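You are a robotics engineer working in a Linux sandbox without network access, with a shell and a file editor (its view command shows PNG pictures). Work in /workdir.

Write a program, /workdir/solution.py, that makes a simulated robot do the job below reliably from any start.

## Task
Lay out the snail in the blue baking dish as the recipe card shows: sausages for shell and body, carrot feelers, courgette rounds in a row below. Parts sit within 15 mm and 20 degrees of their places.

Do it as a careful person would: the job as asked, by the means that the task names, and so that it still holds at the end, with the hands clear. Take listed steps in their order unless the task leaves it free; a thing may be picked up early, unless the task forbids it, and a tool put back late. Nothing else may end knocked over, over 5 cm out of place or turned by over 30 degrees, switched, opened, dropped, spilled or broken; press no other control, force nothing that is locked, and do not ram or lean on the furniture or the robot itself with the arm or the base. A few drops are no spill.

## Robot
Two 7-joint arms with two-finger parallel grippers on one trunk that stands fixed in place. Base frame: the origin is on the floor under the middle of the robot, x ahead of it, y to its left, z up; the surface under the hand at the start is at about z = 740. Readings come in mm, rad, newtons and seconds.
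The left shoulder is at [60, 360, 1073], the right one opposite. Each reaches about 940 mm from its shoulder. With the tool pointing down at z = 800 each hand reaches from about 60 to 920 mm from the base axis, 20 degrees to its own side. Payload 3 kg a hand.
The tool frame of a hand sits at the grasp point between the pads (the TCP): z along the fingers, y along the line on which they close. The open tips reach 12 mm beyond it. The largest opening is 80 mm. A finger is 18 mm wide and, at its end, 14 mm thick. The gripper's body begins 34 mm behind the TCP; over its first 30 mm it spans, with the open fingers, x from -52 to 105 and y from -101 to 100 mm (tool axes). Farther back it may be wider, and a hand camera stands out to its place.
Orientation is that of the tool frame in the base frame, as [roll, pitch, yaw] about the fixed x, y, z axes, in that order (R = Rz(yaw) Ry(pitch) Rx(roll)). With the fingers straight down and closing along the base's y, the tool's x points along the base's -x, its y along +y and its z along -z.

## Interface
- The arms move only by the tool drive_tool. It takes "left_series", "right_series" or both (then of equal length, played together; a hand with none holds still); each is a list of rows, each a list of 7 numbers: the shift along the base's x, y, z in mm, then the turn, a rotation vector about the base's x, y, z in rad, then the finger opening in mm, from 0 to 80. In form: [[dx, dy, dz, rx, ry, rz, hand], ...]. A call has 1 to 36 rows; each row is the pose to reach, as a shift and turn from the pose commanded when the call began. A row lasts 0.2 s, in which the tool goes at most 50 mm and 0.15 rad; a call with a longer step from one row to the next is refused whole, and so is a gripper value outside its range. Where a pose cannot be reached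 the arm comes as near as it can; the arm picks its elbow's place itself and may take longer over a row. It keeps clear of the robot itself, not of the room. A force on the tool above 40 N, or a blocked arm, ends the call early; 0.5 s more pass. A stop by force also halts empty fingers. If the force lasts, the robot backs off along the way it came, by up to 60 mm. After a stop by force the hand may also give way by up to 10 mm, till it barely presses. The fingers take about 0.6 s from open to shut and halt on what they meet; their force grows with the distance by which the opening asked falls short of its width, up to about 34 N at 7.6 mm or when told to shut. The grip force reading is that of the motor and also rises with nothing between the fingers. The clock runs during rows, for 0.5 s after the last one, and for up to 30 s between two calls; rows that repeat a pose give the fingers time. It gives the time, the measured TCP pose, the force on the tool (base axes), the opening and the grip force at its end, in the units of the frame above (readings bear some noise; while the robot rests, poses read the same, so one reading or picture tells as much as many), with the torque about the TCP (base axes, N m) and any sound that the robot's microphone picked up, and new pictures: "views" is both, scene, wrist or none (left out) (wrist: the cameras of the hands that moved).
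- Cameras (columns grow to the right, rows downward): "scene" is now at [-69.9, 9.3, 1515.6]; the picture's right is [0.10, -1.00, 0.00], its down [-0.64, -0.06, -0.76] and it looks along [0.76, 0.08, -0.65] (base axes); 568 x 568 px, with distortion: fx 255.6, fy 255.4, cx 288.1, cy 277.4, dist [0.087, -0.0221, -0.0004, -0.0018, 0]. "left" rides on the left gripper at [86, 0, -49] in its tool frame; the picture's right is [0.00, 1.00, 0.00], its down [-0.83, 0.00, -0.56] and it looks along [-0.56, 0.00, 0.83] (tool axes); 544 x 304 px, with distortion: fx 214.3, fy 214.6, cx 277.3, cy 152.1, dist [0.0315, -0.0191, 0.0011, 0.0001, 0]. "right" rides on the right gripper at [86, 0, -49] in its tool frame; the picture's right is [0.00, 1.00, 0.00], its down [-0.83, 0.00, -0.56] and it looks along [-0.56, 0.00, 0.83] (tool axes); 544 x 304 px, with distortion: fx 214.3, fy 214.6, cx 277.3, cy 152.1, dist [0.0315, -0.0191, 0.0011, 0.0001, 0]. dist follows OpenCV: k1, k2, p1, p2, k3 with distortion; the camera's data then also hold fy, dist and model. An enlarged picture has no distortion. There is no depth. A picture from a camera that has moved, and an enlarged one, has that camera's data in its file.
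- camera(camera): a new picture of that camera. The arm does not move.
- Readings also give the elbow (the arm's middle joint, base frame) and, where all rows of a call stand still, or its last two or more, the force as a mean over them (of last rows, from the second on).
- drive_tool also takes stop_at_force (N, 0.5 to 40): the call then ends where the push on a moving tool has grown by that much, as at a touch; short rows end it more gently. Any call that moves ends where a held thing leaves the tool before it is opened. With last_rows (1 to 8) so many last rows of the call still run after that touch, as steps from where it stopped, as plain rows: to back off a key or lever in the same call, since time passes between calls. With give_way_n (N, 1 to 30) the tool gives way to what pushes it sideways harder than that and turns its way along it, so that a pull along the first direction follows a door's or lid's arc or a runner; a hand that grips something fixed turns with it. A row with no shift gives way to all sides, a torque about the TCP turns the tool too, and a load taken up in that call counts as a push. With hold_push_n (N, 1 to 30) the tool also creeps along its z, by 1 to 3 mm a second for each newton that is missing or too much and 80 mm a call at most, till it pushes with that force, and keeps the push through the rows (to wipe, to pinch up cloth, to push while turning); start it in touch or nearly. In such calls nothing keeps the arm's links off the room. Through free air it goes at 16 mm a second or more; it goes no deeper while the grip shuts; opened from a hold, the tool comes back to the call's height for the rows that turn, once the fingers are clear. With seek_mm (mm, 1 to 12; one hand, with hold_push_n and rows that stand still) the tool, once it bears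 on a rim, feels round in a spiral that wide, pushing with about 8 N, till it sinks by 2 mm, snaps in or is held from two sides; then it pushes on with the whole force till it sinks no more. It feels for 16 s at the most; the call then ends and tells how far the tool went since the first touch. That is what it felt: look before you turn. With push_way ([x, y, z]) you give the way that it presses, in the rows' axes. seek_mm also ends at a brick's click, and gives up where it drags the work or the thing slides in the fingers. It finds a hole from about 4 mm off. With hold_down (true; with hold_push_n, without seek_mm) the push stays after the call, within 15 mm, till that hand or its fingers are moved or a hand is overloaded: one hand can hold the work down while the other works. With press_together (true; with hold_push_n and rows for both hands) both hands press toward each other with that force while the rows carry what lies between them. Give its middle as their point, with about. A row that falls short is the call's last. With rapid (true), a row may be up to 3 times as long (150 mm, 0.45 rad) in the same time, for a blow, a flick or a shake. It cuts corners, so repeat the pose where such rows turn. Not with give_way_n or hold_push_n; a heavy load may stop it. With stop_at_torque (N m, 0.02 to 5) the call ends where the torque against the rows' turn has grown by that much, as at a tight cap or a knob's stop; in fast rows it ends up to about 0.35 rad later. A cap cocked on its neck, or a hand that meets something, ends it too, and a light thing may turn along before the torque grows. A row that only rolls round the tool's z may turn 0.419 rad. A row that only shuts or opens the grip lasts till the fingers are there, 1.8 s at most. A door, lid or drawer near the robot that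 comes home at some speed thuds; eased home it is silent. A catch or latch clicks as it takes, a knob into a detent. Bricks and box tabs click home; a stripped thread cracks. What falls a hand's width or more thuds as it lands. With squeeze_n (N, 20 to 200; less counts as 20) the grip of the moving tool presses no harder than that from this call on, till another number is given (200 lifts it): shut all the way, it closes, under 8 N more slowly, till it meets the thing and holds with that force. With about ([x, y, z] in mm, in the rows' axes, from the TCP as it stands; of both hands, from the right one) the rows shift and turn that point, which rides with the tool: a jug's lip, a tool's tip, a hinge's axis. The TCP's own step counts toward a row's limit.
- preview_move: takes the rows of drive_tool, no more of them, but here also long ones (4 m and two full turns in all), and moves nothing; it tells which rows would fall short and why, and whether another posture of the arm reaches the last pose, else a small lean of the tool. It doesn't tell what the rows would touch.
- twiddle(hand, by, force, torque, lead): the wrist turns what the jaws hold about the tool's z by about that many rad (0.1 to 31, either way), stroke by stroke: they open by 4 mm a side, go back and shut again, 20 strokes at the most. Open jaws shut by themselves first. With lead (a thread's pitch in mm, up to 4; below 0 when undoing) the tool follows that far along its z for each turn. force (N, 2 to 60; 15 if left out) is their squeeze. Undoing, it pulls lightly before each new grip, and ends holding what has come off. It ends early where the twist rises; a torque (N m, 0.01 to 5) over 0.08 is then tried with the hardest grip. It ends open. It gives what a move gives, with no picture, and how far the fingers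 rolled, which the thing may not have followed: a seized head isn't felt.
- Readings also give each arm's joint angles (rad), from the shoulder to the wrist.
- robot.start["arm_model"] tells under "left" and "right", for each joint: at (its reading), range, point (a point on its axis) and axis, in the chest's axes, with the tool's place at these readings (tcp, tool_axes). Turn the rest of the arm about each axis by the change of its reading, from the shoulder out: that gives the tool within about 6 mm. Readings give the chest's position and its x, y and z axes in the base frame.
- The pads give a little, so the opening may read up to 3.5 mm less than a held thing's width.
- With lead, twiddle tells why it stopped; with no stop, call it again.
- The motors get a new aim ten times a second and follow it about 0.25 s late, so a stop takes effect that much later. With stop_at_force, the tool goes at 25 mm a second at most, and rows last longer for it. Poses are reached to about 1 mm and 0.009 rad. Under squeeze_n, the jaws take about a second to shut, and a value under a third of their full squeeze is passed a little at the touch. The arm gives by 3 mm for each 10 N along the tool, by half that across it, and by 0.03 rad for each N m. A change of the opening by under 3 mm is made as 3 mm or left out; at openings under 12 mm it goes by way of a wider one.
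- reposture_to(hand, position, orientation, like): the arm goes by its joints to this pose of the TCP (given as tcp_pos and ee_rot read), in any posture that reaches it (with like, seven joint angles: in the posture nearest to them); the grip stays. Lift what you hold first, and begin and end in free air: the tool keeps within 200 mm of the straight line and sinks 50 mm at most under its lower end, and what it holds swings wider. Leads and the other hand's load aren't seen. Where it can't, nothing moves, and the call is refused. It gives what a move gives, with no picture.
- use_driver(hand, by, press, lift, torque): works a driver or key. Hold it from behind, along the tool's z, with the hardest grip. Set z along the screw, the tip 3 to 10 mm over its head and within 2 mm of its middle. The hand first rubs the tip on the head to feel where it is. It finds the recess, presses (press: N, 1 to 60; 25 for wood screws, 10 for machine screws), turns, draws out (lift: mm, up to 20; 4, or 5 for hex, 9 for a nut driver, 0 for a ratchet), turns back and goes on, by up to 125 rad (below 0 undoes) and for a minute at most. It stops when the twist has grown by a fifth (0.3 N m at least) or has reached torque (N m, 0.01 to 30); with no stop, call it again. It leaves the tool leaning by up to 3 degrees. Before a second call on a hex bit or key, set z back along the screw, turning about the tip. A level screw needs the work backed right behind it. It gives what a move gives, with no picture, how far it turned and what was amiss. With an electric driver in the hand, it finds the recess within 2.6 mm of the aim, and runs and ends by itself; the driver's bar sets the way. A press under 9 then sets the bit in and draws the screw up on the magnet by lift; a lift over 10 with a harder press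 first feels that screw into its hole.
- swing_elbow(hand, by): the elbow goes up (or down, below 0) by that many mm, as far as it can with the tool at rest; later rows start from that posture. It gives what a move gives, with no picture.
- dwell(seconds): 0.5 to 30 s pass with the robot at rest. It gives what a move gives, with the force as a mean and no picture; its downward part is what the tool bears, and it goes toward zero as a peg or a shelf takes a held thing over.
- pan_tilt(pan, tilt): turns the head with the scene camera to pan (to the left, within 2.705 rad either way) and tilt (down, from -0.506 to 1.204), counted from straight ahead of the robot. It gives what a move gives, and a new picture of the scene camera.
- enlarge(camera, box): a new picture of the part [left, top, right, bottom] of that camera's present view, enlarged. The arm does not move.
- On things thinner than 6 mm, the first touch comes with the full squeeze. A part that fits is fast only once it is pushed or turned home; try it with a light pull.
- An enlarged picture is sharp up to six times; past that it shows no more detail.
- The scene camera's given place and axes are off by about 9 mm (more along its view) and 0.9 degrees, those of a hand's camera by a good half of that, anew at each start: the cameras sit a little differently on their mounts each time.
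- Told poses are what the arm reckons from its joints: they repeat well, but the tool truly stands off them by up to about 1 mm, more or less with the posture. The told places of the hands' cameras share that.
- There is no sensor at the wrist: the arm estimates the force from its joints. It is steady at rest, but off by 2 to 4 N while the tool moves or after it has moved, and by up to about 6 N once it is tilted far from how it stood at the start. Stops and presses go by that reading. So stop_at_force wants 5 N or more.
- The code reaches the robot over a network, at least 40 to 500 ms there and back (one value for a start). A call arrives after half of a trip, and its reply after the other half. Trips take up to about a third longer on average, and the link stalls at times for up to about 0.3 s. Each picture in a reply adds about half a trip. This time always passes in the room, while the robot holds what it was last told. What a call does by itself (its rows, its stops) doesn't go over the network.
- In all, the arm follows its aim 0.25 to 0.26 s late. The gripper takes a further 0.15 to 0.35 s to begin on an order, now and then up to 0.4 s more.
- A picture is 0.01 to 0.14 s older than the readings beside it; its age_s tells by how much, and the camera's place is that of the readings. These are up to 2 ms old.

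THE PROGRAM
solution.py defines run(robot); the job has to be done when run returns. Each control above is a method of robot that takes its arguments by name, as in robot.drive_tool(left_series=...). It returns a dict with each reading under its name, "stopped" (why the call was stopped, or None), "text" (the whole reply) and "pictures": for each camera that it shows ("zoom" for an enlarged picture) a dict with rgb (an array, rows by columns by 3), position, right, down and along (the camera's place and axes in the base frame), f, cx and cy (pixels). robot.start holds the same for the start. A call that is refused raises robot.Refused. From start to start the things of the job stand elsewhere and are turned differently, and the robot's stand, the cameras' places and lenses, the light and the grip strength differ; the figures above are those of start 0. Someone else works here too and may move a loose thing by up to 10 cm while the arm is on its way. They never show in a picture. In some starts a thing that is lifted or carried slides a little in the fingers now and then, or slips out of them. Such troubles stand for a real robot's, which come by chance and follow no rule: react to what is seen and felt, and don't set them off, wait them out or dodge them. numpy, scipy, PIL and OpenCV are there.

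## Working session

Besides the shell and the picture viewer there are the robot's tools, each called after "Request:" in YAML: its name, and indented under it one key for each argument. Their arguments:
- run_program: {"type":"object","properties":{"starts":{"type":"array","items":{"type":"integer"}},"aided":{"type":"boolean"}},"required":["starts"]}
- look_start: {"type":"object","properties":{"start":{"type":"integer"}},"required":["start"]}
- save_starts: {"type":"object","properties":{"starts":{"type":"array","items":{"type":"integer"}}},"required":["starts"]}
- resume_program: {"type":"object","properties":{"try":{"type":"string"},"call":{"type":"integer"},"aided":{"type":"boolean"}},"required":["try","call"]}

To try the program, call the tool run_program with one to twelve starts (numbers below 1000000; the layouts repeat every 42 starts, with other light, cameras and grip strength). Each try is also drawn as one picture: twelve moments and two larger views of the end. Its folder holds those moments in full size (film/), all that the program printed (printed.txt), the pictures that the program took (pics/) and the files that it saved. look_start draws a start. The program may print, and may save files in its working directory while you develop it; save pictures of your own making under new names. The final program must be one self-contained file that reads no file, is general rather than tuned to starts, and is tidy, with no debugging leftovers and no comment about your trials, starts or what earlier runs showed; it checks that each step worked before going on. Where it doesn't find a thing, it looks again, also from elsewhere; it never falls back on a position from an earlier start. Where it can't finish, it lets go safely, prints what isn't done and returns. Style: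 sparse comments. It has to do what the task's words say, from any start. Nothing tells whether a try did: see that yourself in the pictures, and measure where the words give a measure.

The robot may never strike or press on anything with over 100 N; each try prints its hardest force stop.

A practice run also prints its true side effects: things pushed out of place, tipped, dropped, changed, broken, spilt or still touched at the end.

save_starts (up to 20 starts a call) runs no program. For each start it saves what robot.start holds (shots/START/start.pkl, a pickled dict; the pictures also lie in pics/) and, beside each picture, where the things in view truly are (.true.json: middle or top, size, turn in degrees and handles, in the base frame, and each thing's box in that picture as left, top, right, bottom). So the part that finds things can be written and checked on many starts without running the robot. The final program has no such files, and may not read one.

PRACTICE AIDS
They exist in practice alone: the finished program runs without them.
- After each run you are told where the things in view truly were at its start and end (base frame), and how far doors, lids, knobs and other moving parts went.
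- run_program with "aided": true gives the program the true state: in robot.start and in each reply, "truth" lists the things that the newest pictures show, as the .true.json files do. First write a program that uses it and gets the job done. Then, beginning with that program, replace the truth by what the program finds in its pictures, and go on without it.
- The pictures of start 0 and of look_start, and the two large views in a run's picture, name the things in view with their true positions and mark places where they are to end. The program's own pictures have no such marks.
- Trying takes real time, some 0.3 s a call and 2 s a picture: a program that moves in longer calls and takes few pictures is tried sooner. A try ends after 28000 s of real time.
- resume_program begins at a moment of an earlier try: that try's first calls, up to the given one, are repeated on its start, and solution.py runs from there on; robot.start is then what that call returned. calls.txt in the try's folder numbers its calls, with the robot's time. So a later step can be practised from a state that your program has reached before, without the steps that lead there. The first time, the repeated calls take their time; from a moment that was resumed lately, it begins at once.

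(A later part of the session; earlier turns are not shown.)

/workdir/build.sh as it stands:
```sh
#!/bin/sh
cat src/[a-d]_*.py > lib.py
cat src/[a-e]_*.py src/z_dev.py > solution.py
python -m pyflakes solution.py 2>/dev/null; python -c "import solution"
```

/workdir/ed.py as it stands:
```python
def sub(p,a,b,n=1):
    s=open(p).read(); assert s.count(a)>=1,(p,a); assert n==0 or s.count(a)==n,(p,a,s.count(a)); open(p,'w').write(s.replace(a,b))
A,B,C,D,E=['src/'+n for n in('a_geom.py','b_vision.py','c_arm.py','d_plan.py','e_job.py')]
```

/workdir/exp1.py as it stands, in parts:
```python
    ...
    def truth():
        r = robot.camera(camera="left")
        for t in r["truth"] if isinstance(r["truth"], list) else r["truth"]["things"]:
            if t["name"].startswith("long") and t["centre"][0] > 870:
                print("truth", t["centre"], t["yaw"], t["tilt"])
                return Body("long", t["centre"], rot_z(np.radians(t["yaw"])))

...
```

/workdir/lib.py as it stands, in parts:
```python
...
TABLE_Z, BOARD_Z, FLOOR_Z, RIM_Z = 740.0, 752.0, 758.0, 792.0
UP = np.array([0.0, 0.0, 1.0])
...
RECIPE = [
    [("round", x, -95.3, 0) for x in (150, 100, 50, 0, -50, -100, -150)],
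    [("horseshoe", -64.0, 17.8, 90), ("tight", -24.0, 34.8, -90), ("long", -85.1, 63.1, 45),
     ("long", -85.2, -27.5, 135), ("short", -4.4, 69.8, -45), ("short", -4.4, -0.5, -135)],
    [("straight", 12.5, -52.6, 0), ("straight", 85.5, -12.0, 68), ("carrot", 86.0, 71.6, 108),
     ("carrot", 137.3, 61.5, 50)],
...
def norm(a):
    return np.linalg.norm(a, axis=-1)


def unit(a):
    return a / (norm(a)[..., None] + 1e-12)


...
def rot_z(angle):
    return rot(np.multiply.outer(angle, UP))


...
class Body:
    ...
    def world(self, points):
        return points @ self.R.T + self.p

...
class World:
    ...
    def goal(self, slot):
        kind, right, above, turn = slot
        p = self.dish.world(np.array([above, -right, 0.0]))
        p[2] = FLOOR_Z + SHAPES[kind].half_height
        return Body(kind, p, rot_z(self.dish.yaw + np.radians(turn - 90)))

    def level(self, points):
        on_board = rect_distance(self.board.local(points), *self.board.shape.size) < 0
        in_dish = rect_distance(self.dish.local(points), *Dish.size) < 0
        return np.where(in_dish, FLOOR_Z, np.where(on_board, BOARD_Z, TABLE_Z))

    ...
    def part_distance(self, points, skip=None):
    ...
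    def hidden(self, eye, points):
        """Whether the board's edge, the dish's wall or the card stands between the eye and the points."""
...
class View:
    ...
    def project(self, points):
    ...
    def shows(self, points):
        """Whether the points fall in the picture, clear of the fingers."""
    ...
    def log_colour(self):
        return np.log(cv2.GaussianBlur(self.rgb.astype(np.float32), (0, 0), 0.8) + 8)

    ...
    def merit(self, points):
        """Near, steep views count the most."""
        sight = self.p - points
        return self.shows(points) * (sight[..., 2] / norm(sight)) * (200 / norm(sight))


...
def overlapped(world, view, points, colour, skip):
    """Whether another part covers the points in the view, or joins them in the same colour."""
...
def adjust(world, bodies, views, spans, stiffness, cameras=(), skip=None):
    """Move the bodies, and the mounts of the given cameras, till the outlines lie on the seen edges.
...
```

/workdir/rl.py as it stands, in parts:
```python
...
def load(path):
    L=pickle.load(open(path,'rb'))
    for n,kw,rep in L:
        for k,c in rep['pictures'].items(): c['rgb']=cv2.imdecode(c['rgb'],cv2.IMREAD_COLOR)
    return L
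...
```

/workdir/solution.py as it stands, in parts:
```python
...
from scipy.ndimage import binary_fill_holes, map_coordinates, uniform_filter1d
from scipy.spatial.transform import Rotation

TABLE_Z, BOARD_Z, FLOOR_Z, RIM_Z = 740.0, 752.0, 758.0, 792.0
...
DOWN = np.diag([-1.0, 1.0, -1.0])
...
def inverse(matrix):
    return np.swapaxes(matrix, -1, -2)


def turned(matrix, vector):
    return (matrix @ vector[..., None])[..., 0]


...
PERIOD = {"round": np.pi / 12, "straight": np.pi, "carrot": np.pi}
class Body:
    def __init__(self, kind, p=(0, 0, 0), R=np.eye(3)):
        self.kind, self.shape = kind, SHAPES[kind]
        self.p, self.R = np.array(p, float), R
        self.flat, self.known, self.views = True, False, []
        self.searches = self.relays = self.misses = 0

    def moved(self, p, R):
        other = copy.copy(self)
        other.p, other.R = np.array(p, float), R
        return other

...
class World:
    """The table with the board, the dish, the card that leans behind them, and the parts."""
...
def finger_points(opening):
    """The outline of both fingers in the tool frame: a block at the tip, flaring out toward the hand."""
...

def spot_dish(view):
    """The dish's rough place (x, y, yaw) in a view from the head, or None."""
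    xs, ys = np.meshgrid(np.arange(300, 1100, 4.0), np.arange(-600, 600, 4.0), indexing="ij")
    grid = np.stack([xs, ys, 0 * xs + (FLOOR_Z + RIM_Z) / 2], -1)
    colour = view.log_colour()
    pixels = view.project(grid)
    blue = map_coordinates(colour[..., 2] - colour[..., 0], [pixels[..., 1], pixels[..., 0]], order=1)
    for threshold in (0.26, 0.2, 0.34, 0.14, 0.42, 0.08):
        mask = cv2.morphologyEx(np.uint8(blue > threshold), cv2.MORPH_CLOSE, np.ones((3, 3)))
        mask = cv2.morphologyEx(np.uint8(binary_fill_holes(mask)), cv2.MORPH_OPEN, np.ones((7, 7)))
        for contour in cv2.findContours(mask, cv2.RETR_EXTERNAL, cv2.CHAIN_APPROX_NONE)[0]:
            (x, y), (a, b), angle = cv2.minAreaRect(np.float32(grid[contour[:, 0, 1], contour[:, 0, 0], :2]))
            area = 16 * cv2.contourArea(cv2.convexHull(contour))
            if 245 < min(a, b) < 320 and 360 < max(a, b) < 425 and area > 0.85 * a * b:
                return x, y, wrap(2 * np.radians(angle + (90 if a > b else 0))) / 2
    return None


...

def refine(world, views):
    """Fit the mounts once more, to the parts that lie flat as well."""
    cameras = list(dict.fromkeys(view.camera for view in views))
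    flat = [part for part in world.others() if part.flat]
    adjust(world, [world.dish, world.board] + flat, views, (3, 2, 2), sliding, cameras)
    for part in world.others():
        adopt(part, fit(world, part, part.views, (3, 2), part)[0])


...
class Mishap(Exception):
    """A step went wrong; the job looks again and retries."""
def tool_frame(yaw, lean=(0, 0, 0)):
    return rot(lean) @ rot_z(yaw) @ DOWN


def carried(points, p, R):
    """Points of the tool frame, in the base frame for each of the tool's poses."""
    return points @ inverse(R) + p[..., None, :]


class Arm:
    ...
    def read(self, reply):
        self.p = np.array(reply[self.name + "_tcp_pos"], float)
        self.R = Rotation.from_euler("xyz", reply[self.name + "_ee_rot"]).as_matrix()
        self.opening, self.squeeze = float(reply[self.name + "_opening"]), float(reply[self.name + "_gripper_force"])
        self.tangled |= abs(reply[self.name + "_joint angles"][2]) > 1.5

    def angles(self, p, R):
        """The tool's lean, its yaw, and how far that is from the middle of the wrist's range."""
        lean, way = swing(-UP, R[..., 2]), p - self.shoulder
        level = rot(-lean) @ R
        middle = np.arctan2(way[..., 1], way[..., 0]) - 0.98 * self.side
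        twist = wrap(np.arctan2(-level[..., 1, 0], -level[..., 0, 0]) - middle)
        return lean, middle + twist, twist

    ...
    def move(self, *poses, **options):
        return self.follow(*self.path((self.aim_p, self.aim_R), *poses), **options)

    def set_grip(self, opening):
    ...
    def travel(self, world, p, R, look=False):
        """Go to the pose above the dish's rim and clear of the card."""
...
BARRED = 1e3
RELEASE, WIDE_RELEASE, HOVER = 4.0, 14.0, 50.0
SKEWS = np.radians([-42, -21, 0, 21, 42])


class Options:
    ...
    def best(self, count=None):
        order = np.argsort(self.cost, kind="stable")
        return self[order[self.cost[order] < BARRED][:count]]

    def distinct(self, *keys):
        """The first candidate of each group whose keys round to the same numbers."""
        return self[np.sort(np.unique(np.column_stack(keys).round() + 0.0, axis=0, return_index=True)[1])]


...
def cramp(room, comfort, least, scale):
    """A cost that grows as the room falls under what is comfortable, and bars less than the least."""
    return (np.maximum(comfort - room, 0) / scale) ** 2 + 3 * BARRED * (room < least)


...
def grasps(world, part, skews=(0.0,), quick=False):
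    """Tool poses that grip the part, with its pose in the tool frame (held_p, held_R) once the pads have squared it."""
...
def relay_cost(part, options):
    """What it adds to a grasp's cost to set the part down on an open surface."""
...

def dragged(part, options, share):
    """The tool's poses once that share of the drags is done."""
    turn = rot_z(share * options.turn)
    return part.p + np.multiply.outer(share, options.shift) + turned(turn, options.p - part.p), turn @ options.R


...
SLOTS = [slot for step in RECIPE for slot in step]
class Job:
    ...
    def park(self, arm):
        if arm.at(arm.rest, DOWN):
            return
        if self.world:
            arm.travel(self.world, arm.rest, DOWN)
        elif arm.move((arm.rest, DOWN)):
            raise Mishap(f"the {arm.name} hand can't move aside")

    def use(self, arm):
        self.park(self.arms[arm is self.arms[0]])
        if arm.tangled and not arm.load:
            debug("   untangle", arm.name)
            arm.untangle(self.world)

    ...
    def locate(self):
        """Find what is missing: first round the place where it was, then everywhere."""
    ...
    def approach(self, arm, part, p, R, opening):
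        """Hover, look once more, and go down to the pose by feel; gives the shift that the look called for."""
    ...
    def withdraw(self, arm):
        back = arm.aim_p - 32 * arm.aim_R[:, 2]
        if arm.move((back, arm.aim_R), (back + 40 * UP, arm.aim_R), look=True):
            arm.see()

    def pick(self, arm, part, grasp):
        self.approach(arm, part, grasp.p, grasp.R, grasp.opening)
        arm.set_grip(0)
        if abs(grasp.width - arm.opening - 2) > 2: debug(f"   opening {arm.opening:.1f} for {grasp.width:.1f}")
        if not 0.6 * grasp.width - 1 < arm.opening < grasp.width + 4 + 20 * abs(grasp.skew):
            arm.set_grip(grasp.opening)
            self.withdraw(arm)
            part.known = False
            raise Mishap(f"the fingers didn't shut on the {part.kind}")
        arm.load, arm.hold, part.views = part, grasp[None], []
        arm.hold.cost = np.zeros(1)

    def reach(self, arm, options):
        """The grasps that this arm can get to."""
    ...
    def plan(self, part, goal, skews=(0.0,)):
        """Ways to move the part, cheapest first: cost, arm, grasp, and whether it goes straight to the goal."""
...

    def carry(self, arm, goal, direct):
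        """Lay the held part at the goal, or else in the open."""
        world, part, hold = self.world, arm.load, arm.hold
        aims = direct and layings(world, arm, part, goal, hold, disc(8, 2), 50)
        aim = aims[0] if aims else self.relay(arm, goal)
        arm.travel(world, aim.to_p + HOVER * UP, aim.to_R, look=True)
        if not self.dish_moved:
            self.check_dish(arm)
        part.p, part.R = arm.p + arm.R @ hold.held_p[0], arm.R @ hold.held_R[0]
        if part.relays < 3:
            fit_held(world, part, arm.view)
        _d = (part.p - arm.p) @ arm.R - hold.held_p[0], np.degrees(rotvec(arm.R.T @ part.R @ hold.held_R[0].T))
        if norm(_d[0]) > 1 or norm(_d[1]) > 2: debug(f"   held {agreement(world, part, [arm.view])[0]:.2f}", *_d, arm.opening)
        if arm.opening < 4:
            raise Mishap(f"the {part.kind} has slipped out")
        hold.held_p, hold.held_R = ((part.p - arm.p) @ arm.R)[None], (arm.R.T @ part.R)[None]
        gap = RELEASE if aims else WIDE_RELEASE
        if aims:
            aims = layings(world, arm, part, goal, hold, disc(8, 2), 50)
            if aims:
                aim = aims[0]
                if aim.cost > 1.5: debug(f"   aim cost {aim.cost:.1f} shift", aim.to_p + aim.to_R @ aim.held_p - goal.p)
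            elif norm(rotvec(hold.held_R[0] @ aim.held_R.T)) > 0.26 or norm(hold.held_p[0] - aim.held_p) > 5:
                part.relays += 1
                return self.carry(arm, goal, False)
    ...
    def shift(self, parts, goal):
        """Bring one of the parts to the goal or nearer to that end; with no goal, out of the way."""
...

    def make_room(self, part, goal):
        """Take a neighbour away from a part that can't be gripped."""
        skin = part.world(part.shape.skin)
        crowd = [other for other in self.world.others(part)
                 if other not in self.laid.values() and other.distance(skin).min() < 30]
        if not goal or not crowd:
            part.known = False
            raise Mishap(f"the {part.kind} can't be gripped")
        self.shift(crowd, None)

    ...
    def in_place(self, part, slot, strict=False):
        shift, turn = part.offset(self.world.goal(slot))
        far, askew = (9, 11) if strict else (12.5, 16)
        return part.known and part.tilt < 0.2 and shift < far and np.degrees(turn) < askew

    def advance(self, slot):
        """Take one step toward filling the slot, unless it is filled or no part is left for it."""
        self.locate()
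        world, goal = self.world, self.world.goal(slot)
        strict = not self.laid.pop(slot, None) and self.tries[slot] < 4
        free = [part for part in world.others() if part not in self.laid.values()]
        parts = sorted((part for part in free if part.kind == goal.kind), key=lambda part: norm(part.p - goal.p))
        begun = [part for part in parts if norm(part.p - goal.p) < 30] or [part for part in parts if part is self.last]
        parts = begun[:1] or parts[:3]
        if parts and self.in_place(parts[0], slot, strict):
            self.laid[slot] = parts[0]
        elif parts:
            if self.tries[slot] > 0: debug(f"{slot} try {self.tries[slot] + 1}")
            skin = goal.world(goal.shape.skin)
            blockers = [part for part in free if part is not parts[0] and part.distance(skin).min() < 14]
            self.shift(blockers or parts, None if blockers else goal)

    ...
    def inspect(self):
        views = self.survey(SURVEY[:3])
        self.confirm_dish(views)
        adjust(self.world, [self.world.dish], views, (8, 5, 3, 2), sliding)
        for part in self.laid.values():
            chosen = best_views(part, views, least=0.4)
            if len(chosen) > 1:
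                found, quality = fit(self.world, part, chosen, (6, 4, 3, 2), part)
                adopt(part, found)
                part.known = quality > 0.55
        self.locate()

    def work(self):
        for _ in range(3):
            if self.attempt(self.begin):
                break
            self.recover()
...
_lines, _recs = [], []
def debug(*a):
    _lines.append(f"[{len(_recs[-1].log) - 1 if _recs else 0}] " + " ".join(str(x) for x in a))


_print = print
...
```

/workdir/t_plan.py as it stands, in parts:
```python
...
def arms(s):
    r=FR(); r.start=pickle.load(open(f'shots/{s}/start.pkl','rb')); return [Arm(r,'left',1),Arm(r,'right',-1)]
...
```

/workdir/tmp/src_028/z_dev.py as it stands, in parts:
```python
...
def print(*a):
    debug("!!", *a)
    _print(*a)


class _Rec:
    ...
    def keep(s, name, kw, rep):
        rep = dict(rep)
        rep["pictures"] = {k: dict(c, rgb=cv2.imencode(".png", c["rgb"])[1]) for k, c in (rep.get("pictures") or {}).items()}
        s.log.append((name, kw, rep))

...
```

View /workdir/tmp/b.png

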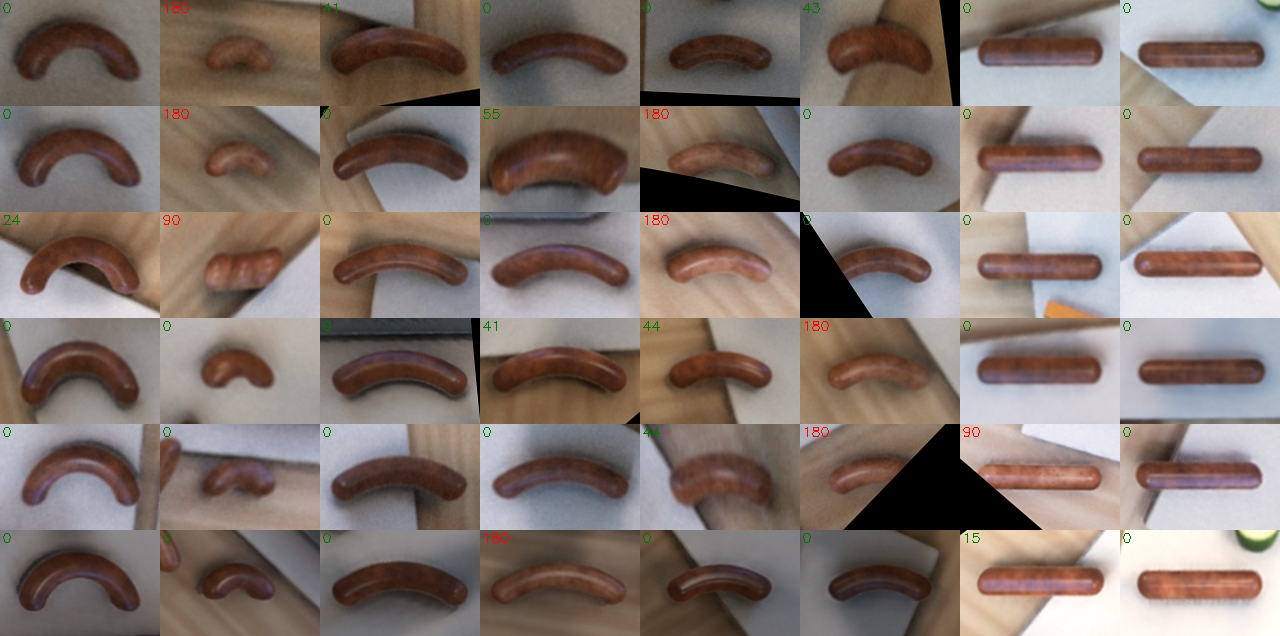

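```bash
cd /workdir && export OMP_NUM_THREADS=1 && cat > t_pale2.py <<'E'
import glob,pickle,util
from lib import *
def sample(view,points):
    px=view.project(points); c=view.log_colour()-view.camera.white
    return np.stack([map_coordinates(c[...,k],[px[:,1],px[:,0]],order=1) for k in range(3)],-1)
out=[]
for f in sorted(glob.glob('tmp/pale/*.pkl')):
    name=f[9:-4]; w,hv,last=pickle.load(open(f,'rb'))
    T=util.truth(int(name.split('start')[1])%42)
    for k,part in enumerate(w.parts):
        if part.shape.colour!='meat' or not part.known: continue
        t=min(T,key=lambda t:norm(part.p-t['centre']))
        for vi,v in enumerate(hv):
            beads=part.world(part.shape.beads)
            if v.merit(beads).mean()<0.15: continue
            sight=unit(v.p-beads)
            top=beads+9*unit(sight+UP)
            side=part.shape.tangents@part.R.T; side=unit(np.cross(side,sight))
            top=np.vstack([top+d*side for d in(-3,0,3)])
            ok=v.shows(top)&~w.hidden(v.p,top)&~overlapped(w,v,top,'meat',part)
            ring=(beads[:,None]+30*rot_z(np.arange(8)*np.pi/4)[...,0]).reshape(-1,3); ring[:,2]=w.level(ring)
            rk=v.shows(ring)&~w.hidden(v.p,ring+0.6*UP)&~overlapped(w,v,ring,'meat',None)&(w.part_distance(ring)>10)
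            if ok.sum()<20: continue
            s=sample(v,top[ok]); b=sample(v,ring[rk]); lv=ring[rk,2]
            out.append(dict(run=name,k=k,kind=part.kind,tilt=t['tilt'],vi=vi,merit=v.merit(beads).mean(),steep=sight[:,2].mean(),s=np.median(s,0),s25=np.percentile(s,30,axis=0),
               board=np.median(b[lv==BOARD_Z],0) if (lv==BOARD_Z).sum()>5 else None, table=np.median(b[lv==TABLE_Z],0) if (lv==TABLE_Z).sum()>5 else None,lev=float(w.level(part.p)),flat=part.flat))
pickle.dump(out,open('tmp/pale_feat.pkl','wb'))
E
python t_pale2.py; cat > t_pale3.py <<'E'
import pickle,numpy as np,collections
np.set_printoptions(suppress=True,linewidth=200,precision=2)
O=pickle.load(open('tmp/pale_feat.pkl','rb')); print(len(O))
both=np.array([o['board']-o['table'] for o in O if o['board'] is not None and o['table'] is not None]); print('board-table',np.median(both,0),both.std(0)); off=np.median(both,0)
def bg(o): return o['board'] if o['board'] is not None and (o['lev']==752 or o['table'] is None) else (o['table']+off if o['table'] is not None else None)
def ev(name,fn,twoway=False):
    R=collections.defaultdict(lambda:collections.defaultdict(list))
    for o in O:
        x=fn(o)
        if x is not None: R[o['run']][o['k'],o['kind'],o['tilt']].append((x,o['vi'],o['merit']))
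    up,down=[],[]
    for run,P in R.items():
        ve=collections.defaultdict(float)
        for it in range(6 if twoway else 1):
            m={k:np.median([x-ve[vi] for x,vi,_ in v]) for k,v in P.items()}
            res=collections.defaultdict(list)
            for k,v in P.items():
                for x,vi,_ in v: res[vi].append(x-m[k])
            ve=collections.defaultdict(float,{vi:np.median(r) for vi,r in res.items()})
        ref=np.median([x for k,x in m.items() if k[1]!='straight'])
        for k,x in m.items():
            if k[1]!='straight' and k[2]!=90: (down if k[2]>120 else up).append(x-ref)
    print(name,'up sd %.3f top'%np.std(up),np.sort(up)[-6:],'down',np.sort(down))
for c in range(3):
    ev(f'ch{c} twoway',lambda o:o['s'][c],True)
    ev(f'ch{c}-bg',lambda o:None if bg(o) is None else o['s'][c]-bg(o)[c])
    ev(f'ch{c}-bg 30%',lambda o:None if bg(o) is None else o['s25'][c]-bg(o)[c])
ev('u',lambda o:o['s'][1]-o['s'][0]); ev('v',lambda o:o['s'][1]-o['s'][2]); ev('v-u',lambda o:2*o['s'][1]-o['s'][2]-o['s'][0])
E
python t_pale3.py
```

```text
1800
board-table [0.17 0.35 0.58] [0.14 0.15 0.17]
ch0 twoway up sd 0.076 top [0.22 0.25 0.25 0.34 0.34 0.37] down [0.17 0.24 0.24 0.25 0.3  0.34 0.35]
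ch0-bg up sd 0.052 top [0.12 0.12 0.13 0.15 0.15 0.29] down [0.11 0.12 0.17 0.17 0.18 0.23 0.27]
ch0-bg 30% up sd 0.046 top [0.1  0.11 0.12 0.12 0.13 0.25] down [0.1  0.12 0.17 0.18 0.2  0.25 0.25]
ch1 twoway up sd 0.069 top [0.15 0.17 0.17 0.19 0.25 0.27] down [0.2  0.24 0.28 0.29 0.35 0.36 0.39]
ch1-bg up sd 0.065 top [0.13 0.13 0.15 0.15 0.15 0.21] down [0.09 0.09 0.18 0.19 0.21 0.24 0.33]
ch1-bg 30% up sd 0.058 top [0.12 0.12 0.14 0.14 0.14 0.22] down [0.08 0.1  0.16 0.2  0.23 0.24 0.32]
ch2 twoway up sd 0.092 top [0.21 0.22 0.22 0.25 0.26 0.27] down [0.19 0.22 0.22 0.3  0.31 0.34 0.43]
ch2-bg up sd 0.091 top [0.2  0.2  0.22 0.24 0.25 0.27] down [0.04 0.06 0.11 0.14 0.17 0.19 0.34]
ch2-bg 30% up sd 0.077 top [0.18 0.18 0.19 0.19 0.2  0.27] down [0.05 0.08 0.13 0.15 0.18 0.23 0.33]
u up sd 0.036 top [0.07 0.07 0.08 0.09 0.1  0.12] down [0.   0.01 0.02 0.03 0.03 0.03 0.06]
v up sd 0.054 top [0.13 0.13 0.14 0.15 0.16 0.17] down [-0.03  0.    0.01  0.03  0.05  0.06  0.06]
v-u up sd 0.028 top [0.07 0.08 0.08 0.08 0.09 0.11] down [0.   0.02 0.03 0.05 0.06 0.07 0.07]
```

```bash
cd /workdir && export OMP_NUM_THREADS=1 && cat > t_pale4.py <<'E'
import glob,pickle,util
from lib import *
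SL=[s for st in RECIPE for s in st]
def sample(view,points):
    px=view.project(points); c=view.log_colour()-view.camera.white
    return np.stack([map_coordinates(c[...,k],[px[:,1],px[:,0]],order=1) for k in range(3)],-1)
DOWNS={20:[12],23:[8],26:[8,11],30:[12],31:[11],44:[10]}
out=[]
for f in sorted(glob.glob('tmp/pale/*.pkl')):
    name=f[9:-4]; s0=int(name.split('start')[1])
    if s0==49: continue
    w,hv,last=pickle.load(open(f,'rb'))
    w.parts=[w.goal(s) for s in SL]
    for p in w.parts: p.known=True
    for p in w.parts[7:13]: adjust(w,[p],last,(9,6,4,3,2),sliding)
    for k,part in enumerate(w.parts[7:13],7):
        for vi,v in enumerate(last):
            beads=part.world(part.shape.beads)
            if v.merit(beads).mean()<0.15: continue
            sight=unit(v.p-beads)
            top=beads+9*unit(sight+UP)
            side=part.shape.tangents@part.R.T; side=unit(np.cross(side,sight))
            top=np.vstack([top+d*side for d in(-3,0,3)])
            ok=v.shows(top)&~w.hidden(v.p,top)
            ring=(beads[:,None]+20*rot_z(np.arange(8)*np.pi/4)[...,0]).reshape(-1,3); ring[:,2]=w.level(ring)
            rk=v.shows(ring)&~w.hidden(v.p,ring+0.6*UP)&~overlapped(w,v,ring,'meat',None)&(w.part_distance(ring)>5)
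            if ok.sum()<20 or rk.sum()<3: continue
            s=sample(v,top[ok]); b=sample(v,ring[rk])
            out.append(dict(run=name,k=k,kind=part.kind,tilt=180*(k in DOWNS.get(s0,[])),vi=vi,merit=v.merit(beads).mean(),steep=sight[:,2].mean(),s=np.median(s,0),s25=np.percentile(s,30,axis=0),board=np.percentile(b,70,axis=0),table=None,lev=752))
pickle.dump(out,open('tmp/pale_feat2.pkl','wb'))
E
python t_pale4.py; sed -e "s/pale_feat.pkl/pale_feat2.pkl/" -e "/^both=/d" t_pale3.py > t_pale5.py; cat >> t_pale5.py <<'E'
ev('r+g',lambda o:(o['s'][0]+o['s'][1])/2,True); ev('r+g 30',lambda o:(o['s25'][0]+o['s25'][1])/2,True); ev('r+g-bg',lambda o:(o['s'][0]+o['s'][1])/2-o['board'][1],True); ev('r+g-bg/2',lambda o:(o['s'][0]+o['s'][1])/2-o['board'][1]/2,True)
E
python t_pale5.py
```

```text
1548
ch0 twoway up sd 0.044 top [0.08 0.08 0.08 0.08 0.13 0.28] down [0.26 0.28 0.29 0.32 0.35 0.35 0.35]
ch0-bg up sd 0.072 top [0.09 0.09 0.12 0.17 0.23 0.31] down [0.12 0.18 0.21 0.22 0.27 0.3  0.34]
ch0-bg 30% up sd 0.069 top [0.09 0.1  0.13 0.18 0.23 0.3 ] down [0.15 0.21 0.21 0.21 0.27 0.31 0.36]
ch1 twoway up sd 0.049 top [0.09 0.1  0.1  0.1  0.12 0.19] down [0.27 0.29 0.31 0.33 0.37 0.39 0.4 ]
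ch1-bg up sd 0.083 top [0.12 0.13 0.14 0.17 0.2  0.26] down [0.13 0.16 0.24 0.25 0.3  0.32 0.4 ]
ch1-bg 30% up sd 0.082 top [0.13 0.13 0.16 0.18 0.21 0.28] down [0.16 0.18 0.23 0.24 0.33 0.34 0.42]
ch2 twoway up sd 0.084 top [0.15 0.15 0.15 0.15 0.16 0.19] down [0.15 0.19 0.22 0.23 0.31 0.37 0.39]
ch2-bg up sd 0.104 top [0.14 0.16 0.16 0.17 0.17 0.24] down [0.04 0.13 0.17 0.23 0.24 0.27 0.37]
ch2-bg 30% up sd 0.100 top [0.16 0.17 0.17 0.19 0.23 0.25] down [0.08 0.14 0.2  0.22 0.29 0.31 0.41]
u up sd 0.032 top [0.08 0.08 0.08 0.08 0.09 0.13] down [-0.01  0.    0.02  0.02  0.03  0.07  0.08]
v up sd 0.042 top [0.06 0.06 0.07 0.07 0.07 0.07] down [-0.    0.    0.03  0.03  0.05  0.07  0.09]
v-u up sd 0.018 top [0.03 0.04 0.04 0.04 0.04 0.05] down [0.06 0.08 0.08 0.09 0.09 0.1  0.1 ]
r+g up sd 0.044 top [0.08 0.08 0.08 0.1  0.12 0.24] down [0.27 0.29 0.3  0.33 0.36 0.36 0.37]
r+g 30 up sd 0.044 top [0.08 0.09 0.09 0.09 0.13 0.24] down [0.26 0.29 0.3  0.3  0.37 0.38 0.38]
r+g-bg up sd 0.078 top [0.1  0.11 0.16 0.17 0.18 0.26] down [0.16 0.18 0.19 0.21 0.27 0.32 0.38]
r+g-bg/2 up sd 0.045 top [0.06 0.06 0.07 0.08 0.09 0.13] down [0.24 0.26 0.27 0.28 0.29 0.33 0.38]
```

```bash
cd /workdir && export OMP_NUM_THREADS=1 && cat > t_pale6.py <<'E'
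import pickle,numpy as np,collections
np.set_printoptions(suppress=True,linewidth=200,precision=2)
def ev(name,O,wt,keep=lambda o:True,show=False):
    V=collections.defaultdict(list)
    for o in O:
        if o['kind']!='straight' and keep(o): V[o['run'],o['vi']].append(o)
    P=collections.defaultdict(list)
    for (run,vi),os in V.items():
        x=[o['s']@wt for o in os]
        if len(x)>1:
            for i,o in enumerate(os): P[run,o['k'],o['tilt']].append(x[i]-np.median(np.delete(x,i)))
    up=sorted((np.median(v),k[:2]) for k,v in P.items() if k[2]<90); down=[np.median(v) for k,v in P.items() if k[2]>120]
    u=np.array([a for a,_ in up]); print(name,wt,'sd %.3f'%u.std(),u[-6:],'down',np.sort(down),up[-1][1],'margin %.1f'%((min(down)-u[-1])/u.std()))
A=pickle.load(open('tmp/pale_feat.pkl','rb')); B=pickle.load(open('tmp/pale_feat2.pkl','rb'))
for wt in ([0,1,0],[-0.5,2,-0.5],[-1,3,-1],[-0.5,2.5,-1],[0,2,-1],[-2,5,-2]):
    wt=np.array(wt,float)
    ev('survey',A,wt); ev('dish  ',B,wt); ev('pair  ',B,wt,lambda o:o['k']<9)
E
python t_pale6.py
```

```text
survey [0. 1. 0.] sd 0.078 [0.14 0.2  0.22 0.24 0.25 0.25] down [0.2  0.24 0.27 0.29 0.33 0.35 0.38] ('020_start17', 12) margin -0.6
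dish   [0. 1. 0.] sd 0.057 [0.11 0.11 0.11 0.11 0.13 0.2 ] down [0.29 0.31 0.32 0.33 0.38 0.41 0.41] ('021_start50', 12) margin 1.6
pair   [0. 1. 0.] sd 0.060 [0.03 0.03 0.03 0.04 0.04 0.04] down [0.37 0.38] ('021_start50', 8) margin 5.6
survey [-0.5  2.  -0.5] sd 0.077 [0.15 0.18 0.2  0.22 0.24 0.26] down [0.24 0.27 0.32 0.32 0.37 0.41 0.41] ('024_start91', 8) margin -0.3
dish   [-0.5  2.  -0.5] sd 0.052 [0.09 0.1  0.11 0.12 0.12 0.16] down [0.34 0.35 0.37 0.39 0.42 0.46 0.47] ('021_start50', 12) margin 3.4
pair   [-0.5  2.  -0.5] sd 0.068 [0.04 0.04 0.04 0.04 0.04 0.05] down [0.41 0.43] ('021_start54', 7) margin 5.3
survey [-1.  3. -1.] sd 0.083 [0.17 0.19 0.2  0.21 0.24 0.28] down [0.27 0.31 0.34 0.37 0.41 0.45 0.47] ('024_start91', 8) margin -0.1
dish   [-1.  3. -1.] sd 0.049 [0.09 0.09 0.1  0.13 0.13 0.13] down [0.38 0.4  0.42 0.45 0.46 0.51 0.53] ('027_start169', 12) margin 5.1
pair   [-1.  3. -1.] sd 0.075 [0.05 0.05 0.06 0.06 0.06 0.06] down [0.44 0.46] ('028_start25', 7) margin 5.1
survey [-0.5  2.5 -1. ] sd 0.087 [0.21 0.22 0.22 0.22 0.23 0.35] down [0.27 0.29 0.33 0.38 0.43 0.48 0.48] ('024_start91', 8) margin -0.9
dish   [-0.5  2.5 -1. ] sd 0.044 [0.09 0.09 0.1  0.11 0.12 0.16] down [0.37 0.39 0.41 0.44 0.44 0.46 0.51] ('021_start50', 12) margin 4.9
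pair   [-0.5  2.5 -1. ] sd 0.072 [0.05 0.05 0.05 0.05 0.05 0.06] down [0.43 0.43] ('028_start25', 7) margin 5.3
survey [ 0.  2. -1.] sd 0.095 [0.23 0.24 0.24 0.3  0.3  0.39] down [0.26 0.27 0.33 0.39 0.44 0.48 0.5 ] ('024_start91', 8) margin -1.3
dish   [ 0.  2. -1.] sd 0.043 [0.07 0.08 0.08 0.1  0.11 0.21] down [0.34 0.41 0.41 0.43 0.43 0.43 0.46] ('021_start50', 12) margin 3.0
pair   [ 0.  2. -1.] sd 0.069 [0.05 0.05 0.05 0.05 0.05 0.06] down [0.42 0.42] ('021_start50', 8) margin 5.1
survey [-2.  5. -2.] sd 0.103 [0.24 0.24 0.27 0.3  0.3  0.33] down [0.32 0.33 0.43 0.47 0.5  0.54 0.59] ('028_start31', 11) margin -0.1
dish   [-2.  5. -2.] sd 0.046 [0.1  0.1  0.1  0.12 0.12 0.16] down [0.48 0.49 0.5  0.53 0.55 0.6  0.63] ('027_start169', 12) margin 6.8
pair   [-2.  5. -2.] sd 0.093 [0.08 0.08 0.09 0.09 0.09 0.1 ] down [0.52 0.52] ('027_start145', 7) margin 4.4
```

```bash
cd /workdir && export OMP_NUM_THREADS=1 && python - <<'E'
from ed import *
sub(A,'''from scipy.spatial.transform import Rotation
''','''from scipy.spatial import KDTree
from scipy.spatial.transform import Rotation
''')
sub(A,'''        self.flat, self.known, self.views = True, False, []
        self.searches = self.relays = self.misses = 0
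''','''        self.flat, self.views = True, []
        self.known = self.suspect = self.upside_down = False
        self.searches = self.relays = self.misses = self.flips = 0
''')
sub(B,'''def spot_dish(view):''','''def paleness(world, parts, views):
    """How much paler than the others each curved sausage looks; their undersides aren't browned."""
    found = {}
    for view in views:
        colour, tones = view.log_colour(), {}
        for part in (part for part in parts if part.known and part.kind not in PERIOD):
            beads = part.world(part.shape.beads)
            sight = unit(view.p - beads)
            side = unit(np.cross(part.shape.tangents @ part.R.T, sight))
            points = np.vstack([beads + part.shape.half_height * unit(sight + UP) + d * side for d in (-3, 0, 3)])
            pixels = np.int32(view.project(points[view.shows(points) & ~world.hidden(view.p, points)]) + 0.5)
            if len(pixels) >= 20 and view.merit(beads).mean() > 0.15:
                tones[part] = np.median(colour[pixels[:, 1], pixels[:, 0]], 0) @ (-1, 3, -1)
        for part in tones if len(tones) > 1 else ():
            rest = [tone for other, tone in tones.items() if other is not part]
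            found.setdefault(part, []).append(tones[part] - np.median(rest))
    return {part: np.median(values) for part, values in found.items()}


def spot_dish(view):''')
sub(D,'''SKEWS = np.radians([-42, -21, 0, 21, 42])
''','''SKEWS = np.radians([-42, -21, 0, 21, 42])
MEETING = np.array([600.0, 0.0, 925.0])
''')
sub(D,'''def dragged(part, options, share):''','''def takeovers(world, part, hold):
    """Grasps of a held part from its other side, with the taking tool's poses in the frame of the holding one."""
    options = grasps(world, part.moved(MEETING, np.eye(3)), quick=True)
    options.opening, options.R = options.width + 12, hold.held_R @ DOWN @ inverse(options.held_R)
    options.p = hold.held_p - turned(options.R, options.held_p)
    fingers = carried(finger_points(options.opening), options.p, options.R)
    room = KDTree(finger_points(hold.width[0] + 2 * RELEASE)).query(fingers)[0].min(-1)
    options.cost = (options.cost + cramp(room, 12, 6, 3) + cramp(-options.R[:, 2, 2], 1, 0.85, 0.1)
                    + relay_cost(part, options))
    return options.best()


def dragged(part, options, share):''')
sub(E,'''        refine(world, views)

''','''        refine(world, views)
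        for part, pale in paleness(world, world.parts, views).items():
            part.suspect = pale > 0.16
            if pale > 0.1: debug(f"   survey: {part.kind} {part.p} pale {pale:.2f}")

''')
sub(E,'''    def pick(self, arm, part, grasp):
        self.approach(arm, part, grasp.p, grasp.R, grasp.opening)
        arm.set_grip(0)
''','''    def pick(self, arm, part, grasp):
        self.approach(arm, part, grasp.p, grasp.R, grasp.opening)
        self.shut_on(arm, part, grasp)

    def shut_on(self, arm, part, grasp):
        arm.set_grip(0)
''')
old=open(E).read()
a=old.index("        part.p, part.R = arm.p + arm.R @ hold.held_p[0], arm.R @ hold.held_R[0]\n"); b=old.index("        gap = RELEASE if aims")
body=old[a:b]
sub(E,body,"        self.check_hold(arm)\n")
sub(E,'''    def carry(self, arm, goal, direct):''','''    def check_hold(self, arm):
        """See in the hand's last view how the part lies between the fingers."""
        world, part, hold = self.world, arm.load, arm.hold
'''+body+'''
    def carry(self, arm, goal, direct):''')
sub(E,'''    def make_room(self, part, goal):''','''    def hand_over(self, giver, taker):
        """The hands face each other, and the taker grips the part from its other side."""
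        world, part, quarter = self.world, giver.load, -giver.side * np.pi / 2
        giver.travel(world, MEETING, tool_frame(quarter, (quarter, 0, 0)), look=True)
        self.check_hold(giver)
        options = takeovers(world, part, giver.hold)
        if not options:
            raise Mishap(f"the other hand has no room on the {part.kind}")
        options.p, options.R = giver.p + turned(giver.R, options.p), giver.R @ options.R
        options.cost = options.cost + 0.5 * taker.angles(options.p, options.R)[2] ** 2
        grasp = options.best()[0]
        debug(f"   takeover cost {grasp.cost:.1f} width {grasp.width:.1f}", grasp.p, grasp.held_p)
        taker.grip = grasp.opening
        try:
            taker.travel(world, grasp.p - 1.4 * HOVER * grasp.R[:, 2], grasp.R)
            if taker.move((grasp.p, grasp.R), stop_at_force=8) and norm(taker.p - grasp.p) > 3:
                self.withdraw(taker)
                raise Mishap(f"the {taker.name} hand didn't get to the {part.kind}")
            self.shut_on(taker, part, grasp)
            giver.load = None
            giver.set_grip(giver.hold.width[0] + 2 * RELEASE)
            self.withdraw(giver)
        finally:
            self.park(taker if giver.load else giver)

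    def turn_over(self, part, goal):
        """Bring a sausage's browned side up, and set it down in the open."""
        part.flips, self.last = part.flips + 1, part
        part.upside_down = part.flips < 4
        plans, every = [], grasps(self.world, part)
        for giver, taker in (self.arms, self.arms[::-1]):
            options = self.reach(giver, every)
            for k in options and range(len(options := options.distinct(options.along * 20, options.held_R[:, 2] * 3)[:30])) or ():
                taken = takeovers(self.world, part, options[k:k + 1])
                if taken:
                    plans.append((options.cost[k] + taken.cost[0], giver, taker, options[k]))
        cost, giver, taker, grasp = min(plans, key=lambda plan: plan[0], default=(BARRED, None, None, None))
        debug(f"  turn over {part.kind} {part.p} cost {cost:.1f}", giver and giver.name, grasp and grasp.held_p)
        if not plans or (cost > 8 and part.flips < 2):
            return self.shift([part], None)
        if taker.tangled:
            self.use(taker)
        self.pick(giver, part, grasp)
        self.hand_over(giver, taker)
        part.upside_down, part.suspect = False, True
        self.carry(taker, goal, False)

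    def make_room(self, part, goal):''')
sub(E,'''            options = self.reach(giver, every)
            for k in options and range(len(options := options.distinct(options.along * 20, options.held_R[:, 2] * 3)[:30])) or ():
''','''            options = self.reach(giver, every)
            options = options.distinct(options.along * 20, options.held_R[:, 2] * 3)
            for k in range(min(len(options), 30)):
''')
sub(E,'''        if parts and self.in_place(parts[0], slot, strict):
            self.laid[slot] = parts[0]
''','''        if parts and parts[0].upside_down:
            self.tries[slot] = 0
            self.turn_over(parts[0], goal)
        elif parts and self.in_place(parts[0], slot, strict):
            self.laid[slot] = parts[0]
            if any(part.suspect for part in self.laid.values()):
                self.inspect()
''')
sub(E,'''                part.known = quality > 0.55
        self.locate()
''','''                part.known = quality > 0.55
        for part, pale in paleness(self.world, self.laid.values(), views).items():
            part.suspect, part.upside_down = False, pale > 0.26 and part.flips < 4
            if pale > 0.1: debug(f"   inspection: {part.kind} {part.p} pale {pale:.2f}")
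        self.laid = {slot: part for slot, part in self.laid.items() if not part.upside_down}
        self.locate()
''')
E
./build.sh && cat > t_flip.py <<'E'
import pickle,time,numpy as np,solution as S
from solution import *
class Rb:
    Refused=KeyError
    start=pickle.load(open('shots/0/start.pkl','rb'))
class Stop(Exception): pass
for where in ('open','slot','full'):
  for k in (7,8,9,10,11,12):
    job=Job(Rb); w=job.world=World(720,120,0)
    for a in job.arms: a.p,a.R=a.rest,DOWN
    for j in range(13 if where=='full' else k+1):
        g=w.goal(SLOTS[j]); w.parts[j].p,w.parts[j].R,w.parts[j].known=g.p,g.R,True
    part=w.parts[k]
    if where=='open': part.p=np.array([680,430,761.])
    def pick(*a): raise Stop
    job.pick=pick; job.shift=lambda *a: S._lines.append(' -> relay, best %.1f'%min([p[0] for p in job.plan(part,None)]+[1000]))
    del S._lines[:]; t=time.time()
    try: job.turn_over(part,w.goal(SLOTS[k]))
    except Stop: pass
    S._print(where,''.join(S._lines),f'{time.time()-t:.1f}s')
E
python t_flip.py
```

```text
open [0]   turn over horseshoe [680. 430. 761.] cost 1000.0 None None -> relay, best 2.8 1.4s
open [0]   turn over tight [680. 430. 761.] cost 1.7 left [-0.   1.9  5.9] 0.1s
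open [0]   turn over long [680. 430. 761.] cost 1.4 left [-24.3 -11.1   5.9] 1.0s
open [0]   turn over long [680. 430. 761.] cost 1.4 left [ 24.3 -11.1   5.9] 1.0s
open [0]   turn over short [680. 430. 761.] cost 4.4 left [24.7 10.4  5.9] 0.9s
open [0]   turn over short [680. 430. 761.] cost 4.4 left [-24.7  10.4   5.9] 1.0s
slot [0]   turn over horseshoe [737.8 184.  767. ] cost 1000.0 None None -> relay, best 2.8 1.8s
slot [0]   turn over tight [754.8 144.  767. ] cost 1.8 left [-4.3 -0.   5.9] 0.1s
slot [0]   turn over long [783.1 205.1 767. ] cost 1000.0 None None -> relay, best 1000.0 0.8s
slot [0]   turn over long [692.5 205.2 767. ] cost 1000.0 None None -> relay, best 1000.0 1.2s
slot [0]   turn over short [789.8 124.4 767. ] cost 10.0 left [-19.8   8.2  19.2] -> relay, best 10.5 1.2s
slot [0]   turn over short [719.5 124.4 767. ] cost 9.8 left [-12.1   5.4  16.7] -> relay, best 9.5 2.8s
full [0]   turn over horseshoe [737.8 184.  767. ] cost 1000.0 None None -> relay, best 10.0 1.3s
full [0]   turn over tight [754.8 144.  767. ] cost 1000.0 None None -> relay, best 1000.0 0.2s
full [0]   turn over long [783.1 205.1 767. ] cost 1000.0 None None -> relay, best 1000.0 1.0s
full [0]   turn over long [692.5 205.2 767. ] cost 1000.0 None None -> relay, best 1000.0 1.3s
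full [0]   turn over short [789.8 124.4 767. ] cost 10.0 left [-19.8   8.2  19.2] -> relay, best 10.5 1.4s
full [0]   turn over short [719.5 124.4 767. ] cost 9.8 left [-12.1   5.4  16.7] -> relay, best 9.5 2.8s
```

```bash
cd /workdir; ls; wc -l src/*.py; cat build.sh final.sh; ls runs
```

```text
base1.py
build.sh
cal1.py
collect1.py
d1.py
d2.py
dishes.pkl
dishfit.py
dist.py
ed.py
exp1.py
final.sh
lib.py
m2.py
m3.py
mont.py
pics
pics.py
plan.py
replay.py
rl.py
runs
shots
solution.py
src
start0
stats.py
t_a.py
t_b.py
t_c.py
t_clr.py
t_coll.py
t_d.py
t_d2.py
t_dish.py
t_dr2.py
t_drag.py
t_e.py
t_end.py
t_f.py
t_f2.py
t_flip.py
t_g.py
t_held.py
t_held2.py
t_held3.py
t_held4.py
t_held5.py
t_light.py
t_nudge.py
t_pale0.py
t_pale1.py
t_pale2.py
t_pale3.py
t_pale4.py
t_pale5.py
t_pale6.py
t_perc.py
t_plan.py
t_roll.py
t_shape.py
t_shape2.py
t_sing.py
t_sing2.py
t_tip.py
t_x.py
t_y.py
tmp
util.py
v1.py
v2.py
v3.py
v4.py
v5.py
vis.py
  346 src/a_geom.py
  449 src/b_vision.py
  154 src/c_arm.py
   17 src/collect.py
  246 src/d_plan.py
  489 src/e_job.py
   54 src/z_dev.py
 1755 total
#!/bin/sh
cat src/[a-d]_*.py > lib.py
cat src/[a-e]_*.py src/z_dev.py > solution.py
python -m pyflakes solution.py 2>/dev/null; python -c "import solution"
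#!/bin/sh
cat src/[a-e]_*.py | grep -v -E 'debug\(|^ *_d = ' > ${1:-solution.py}
python -m py_compile ${1:-solution.py}
002_start1
003_start0
003_start1
004_start0
005_start0
006_start0
007_start0
007_start1
007_start13
007_start17
007_start6
007_start7
008_start0
009_start0
010_start12
010_start7
011_start1
011_start12
011_start13
011_start7
012_start0
012_start2
012_start3
012_start4
012_start5
012_start6
012_start8
012_start9
013_start10
013_start11
013_start14
013_start15
013_start16
013_start17
013_start18
013_start19
014_start0
015_start1
015_start2
015_start3
016_start12
016_start13
016_start4
016_start5
016_start6
016_start7
017_start10
017_start11
017_start14
017_start4
017_start5
017_start7
017_start8
017_start9
018_start7
019_start7
020_start11
020_start15
020_start16
020_start17
020_start18
020_start19
020_start5
020_start7
021_start42
021_start43
021_start45
021_start48
021_start49
021_start50
021_start54
021_start55
022_start49
023_start49
024_start44
024_start46
024_start51
024_start52
024_start60
024_start91
024_start96
024_start97
027_start136
027_start145
027_start169
027_start174
027_start178
027_start180
027_start182
027_start184
028_start20
028_start21
028_start22
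028_start23
028_start24
028_start25
028_start26
028_start27
028_start28
028_start29
028_start30
028_start31
```

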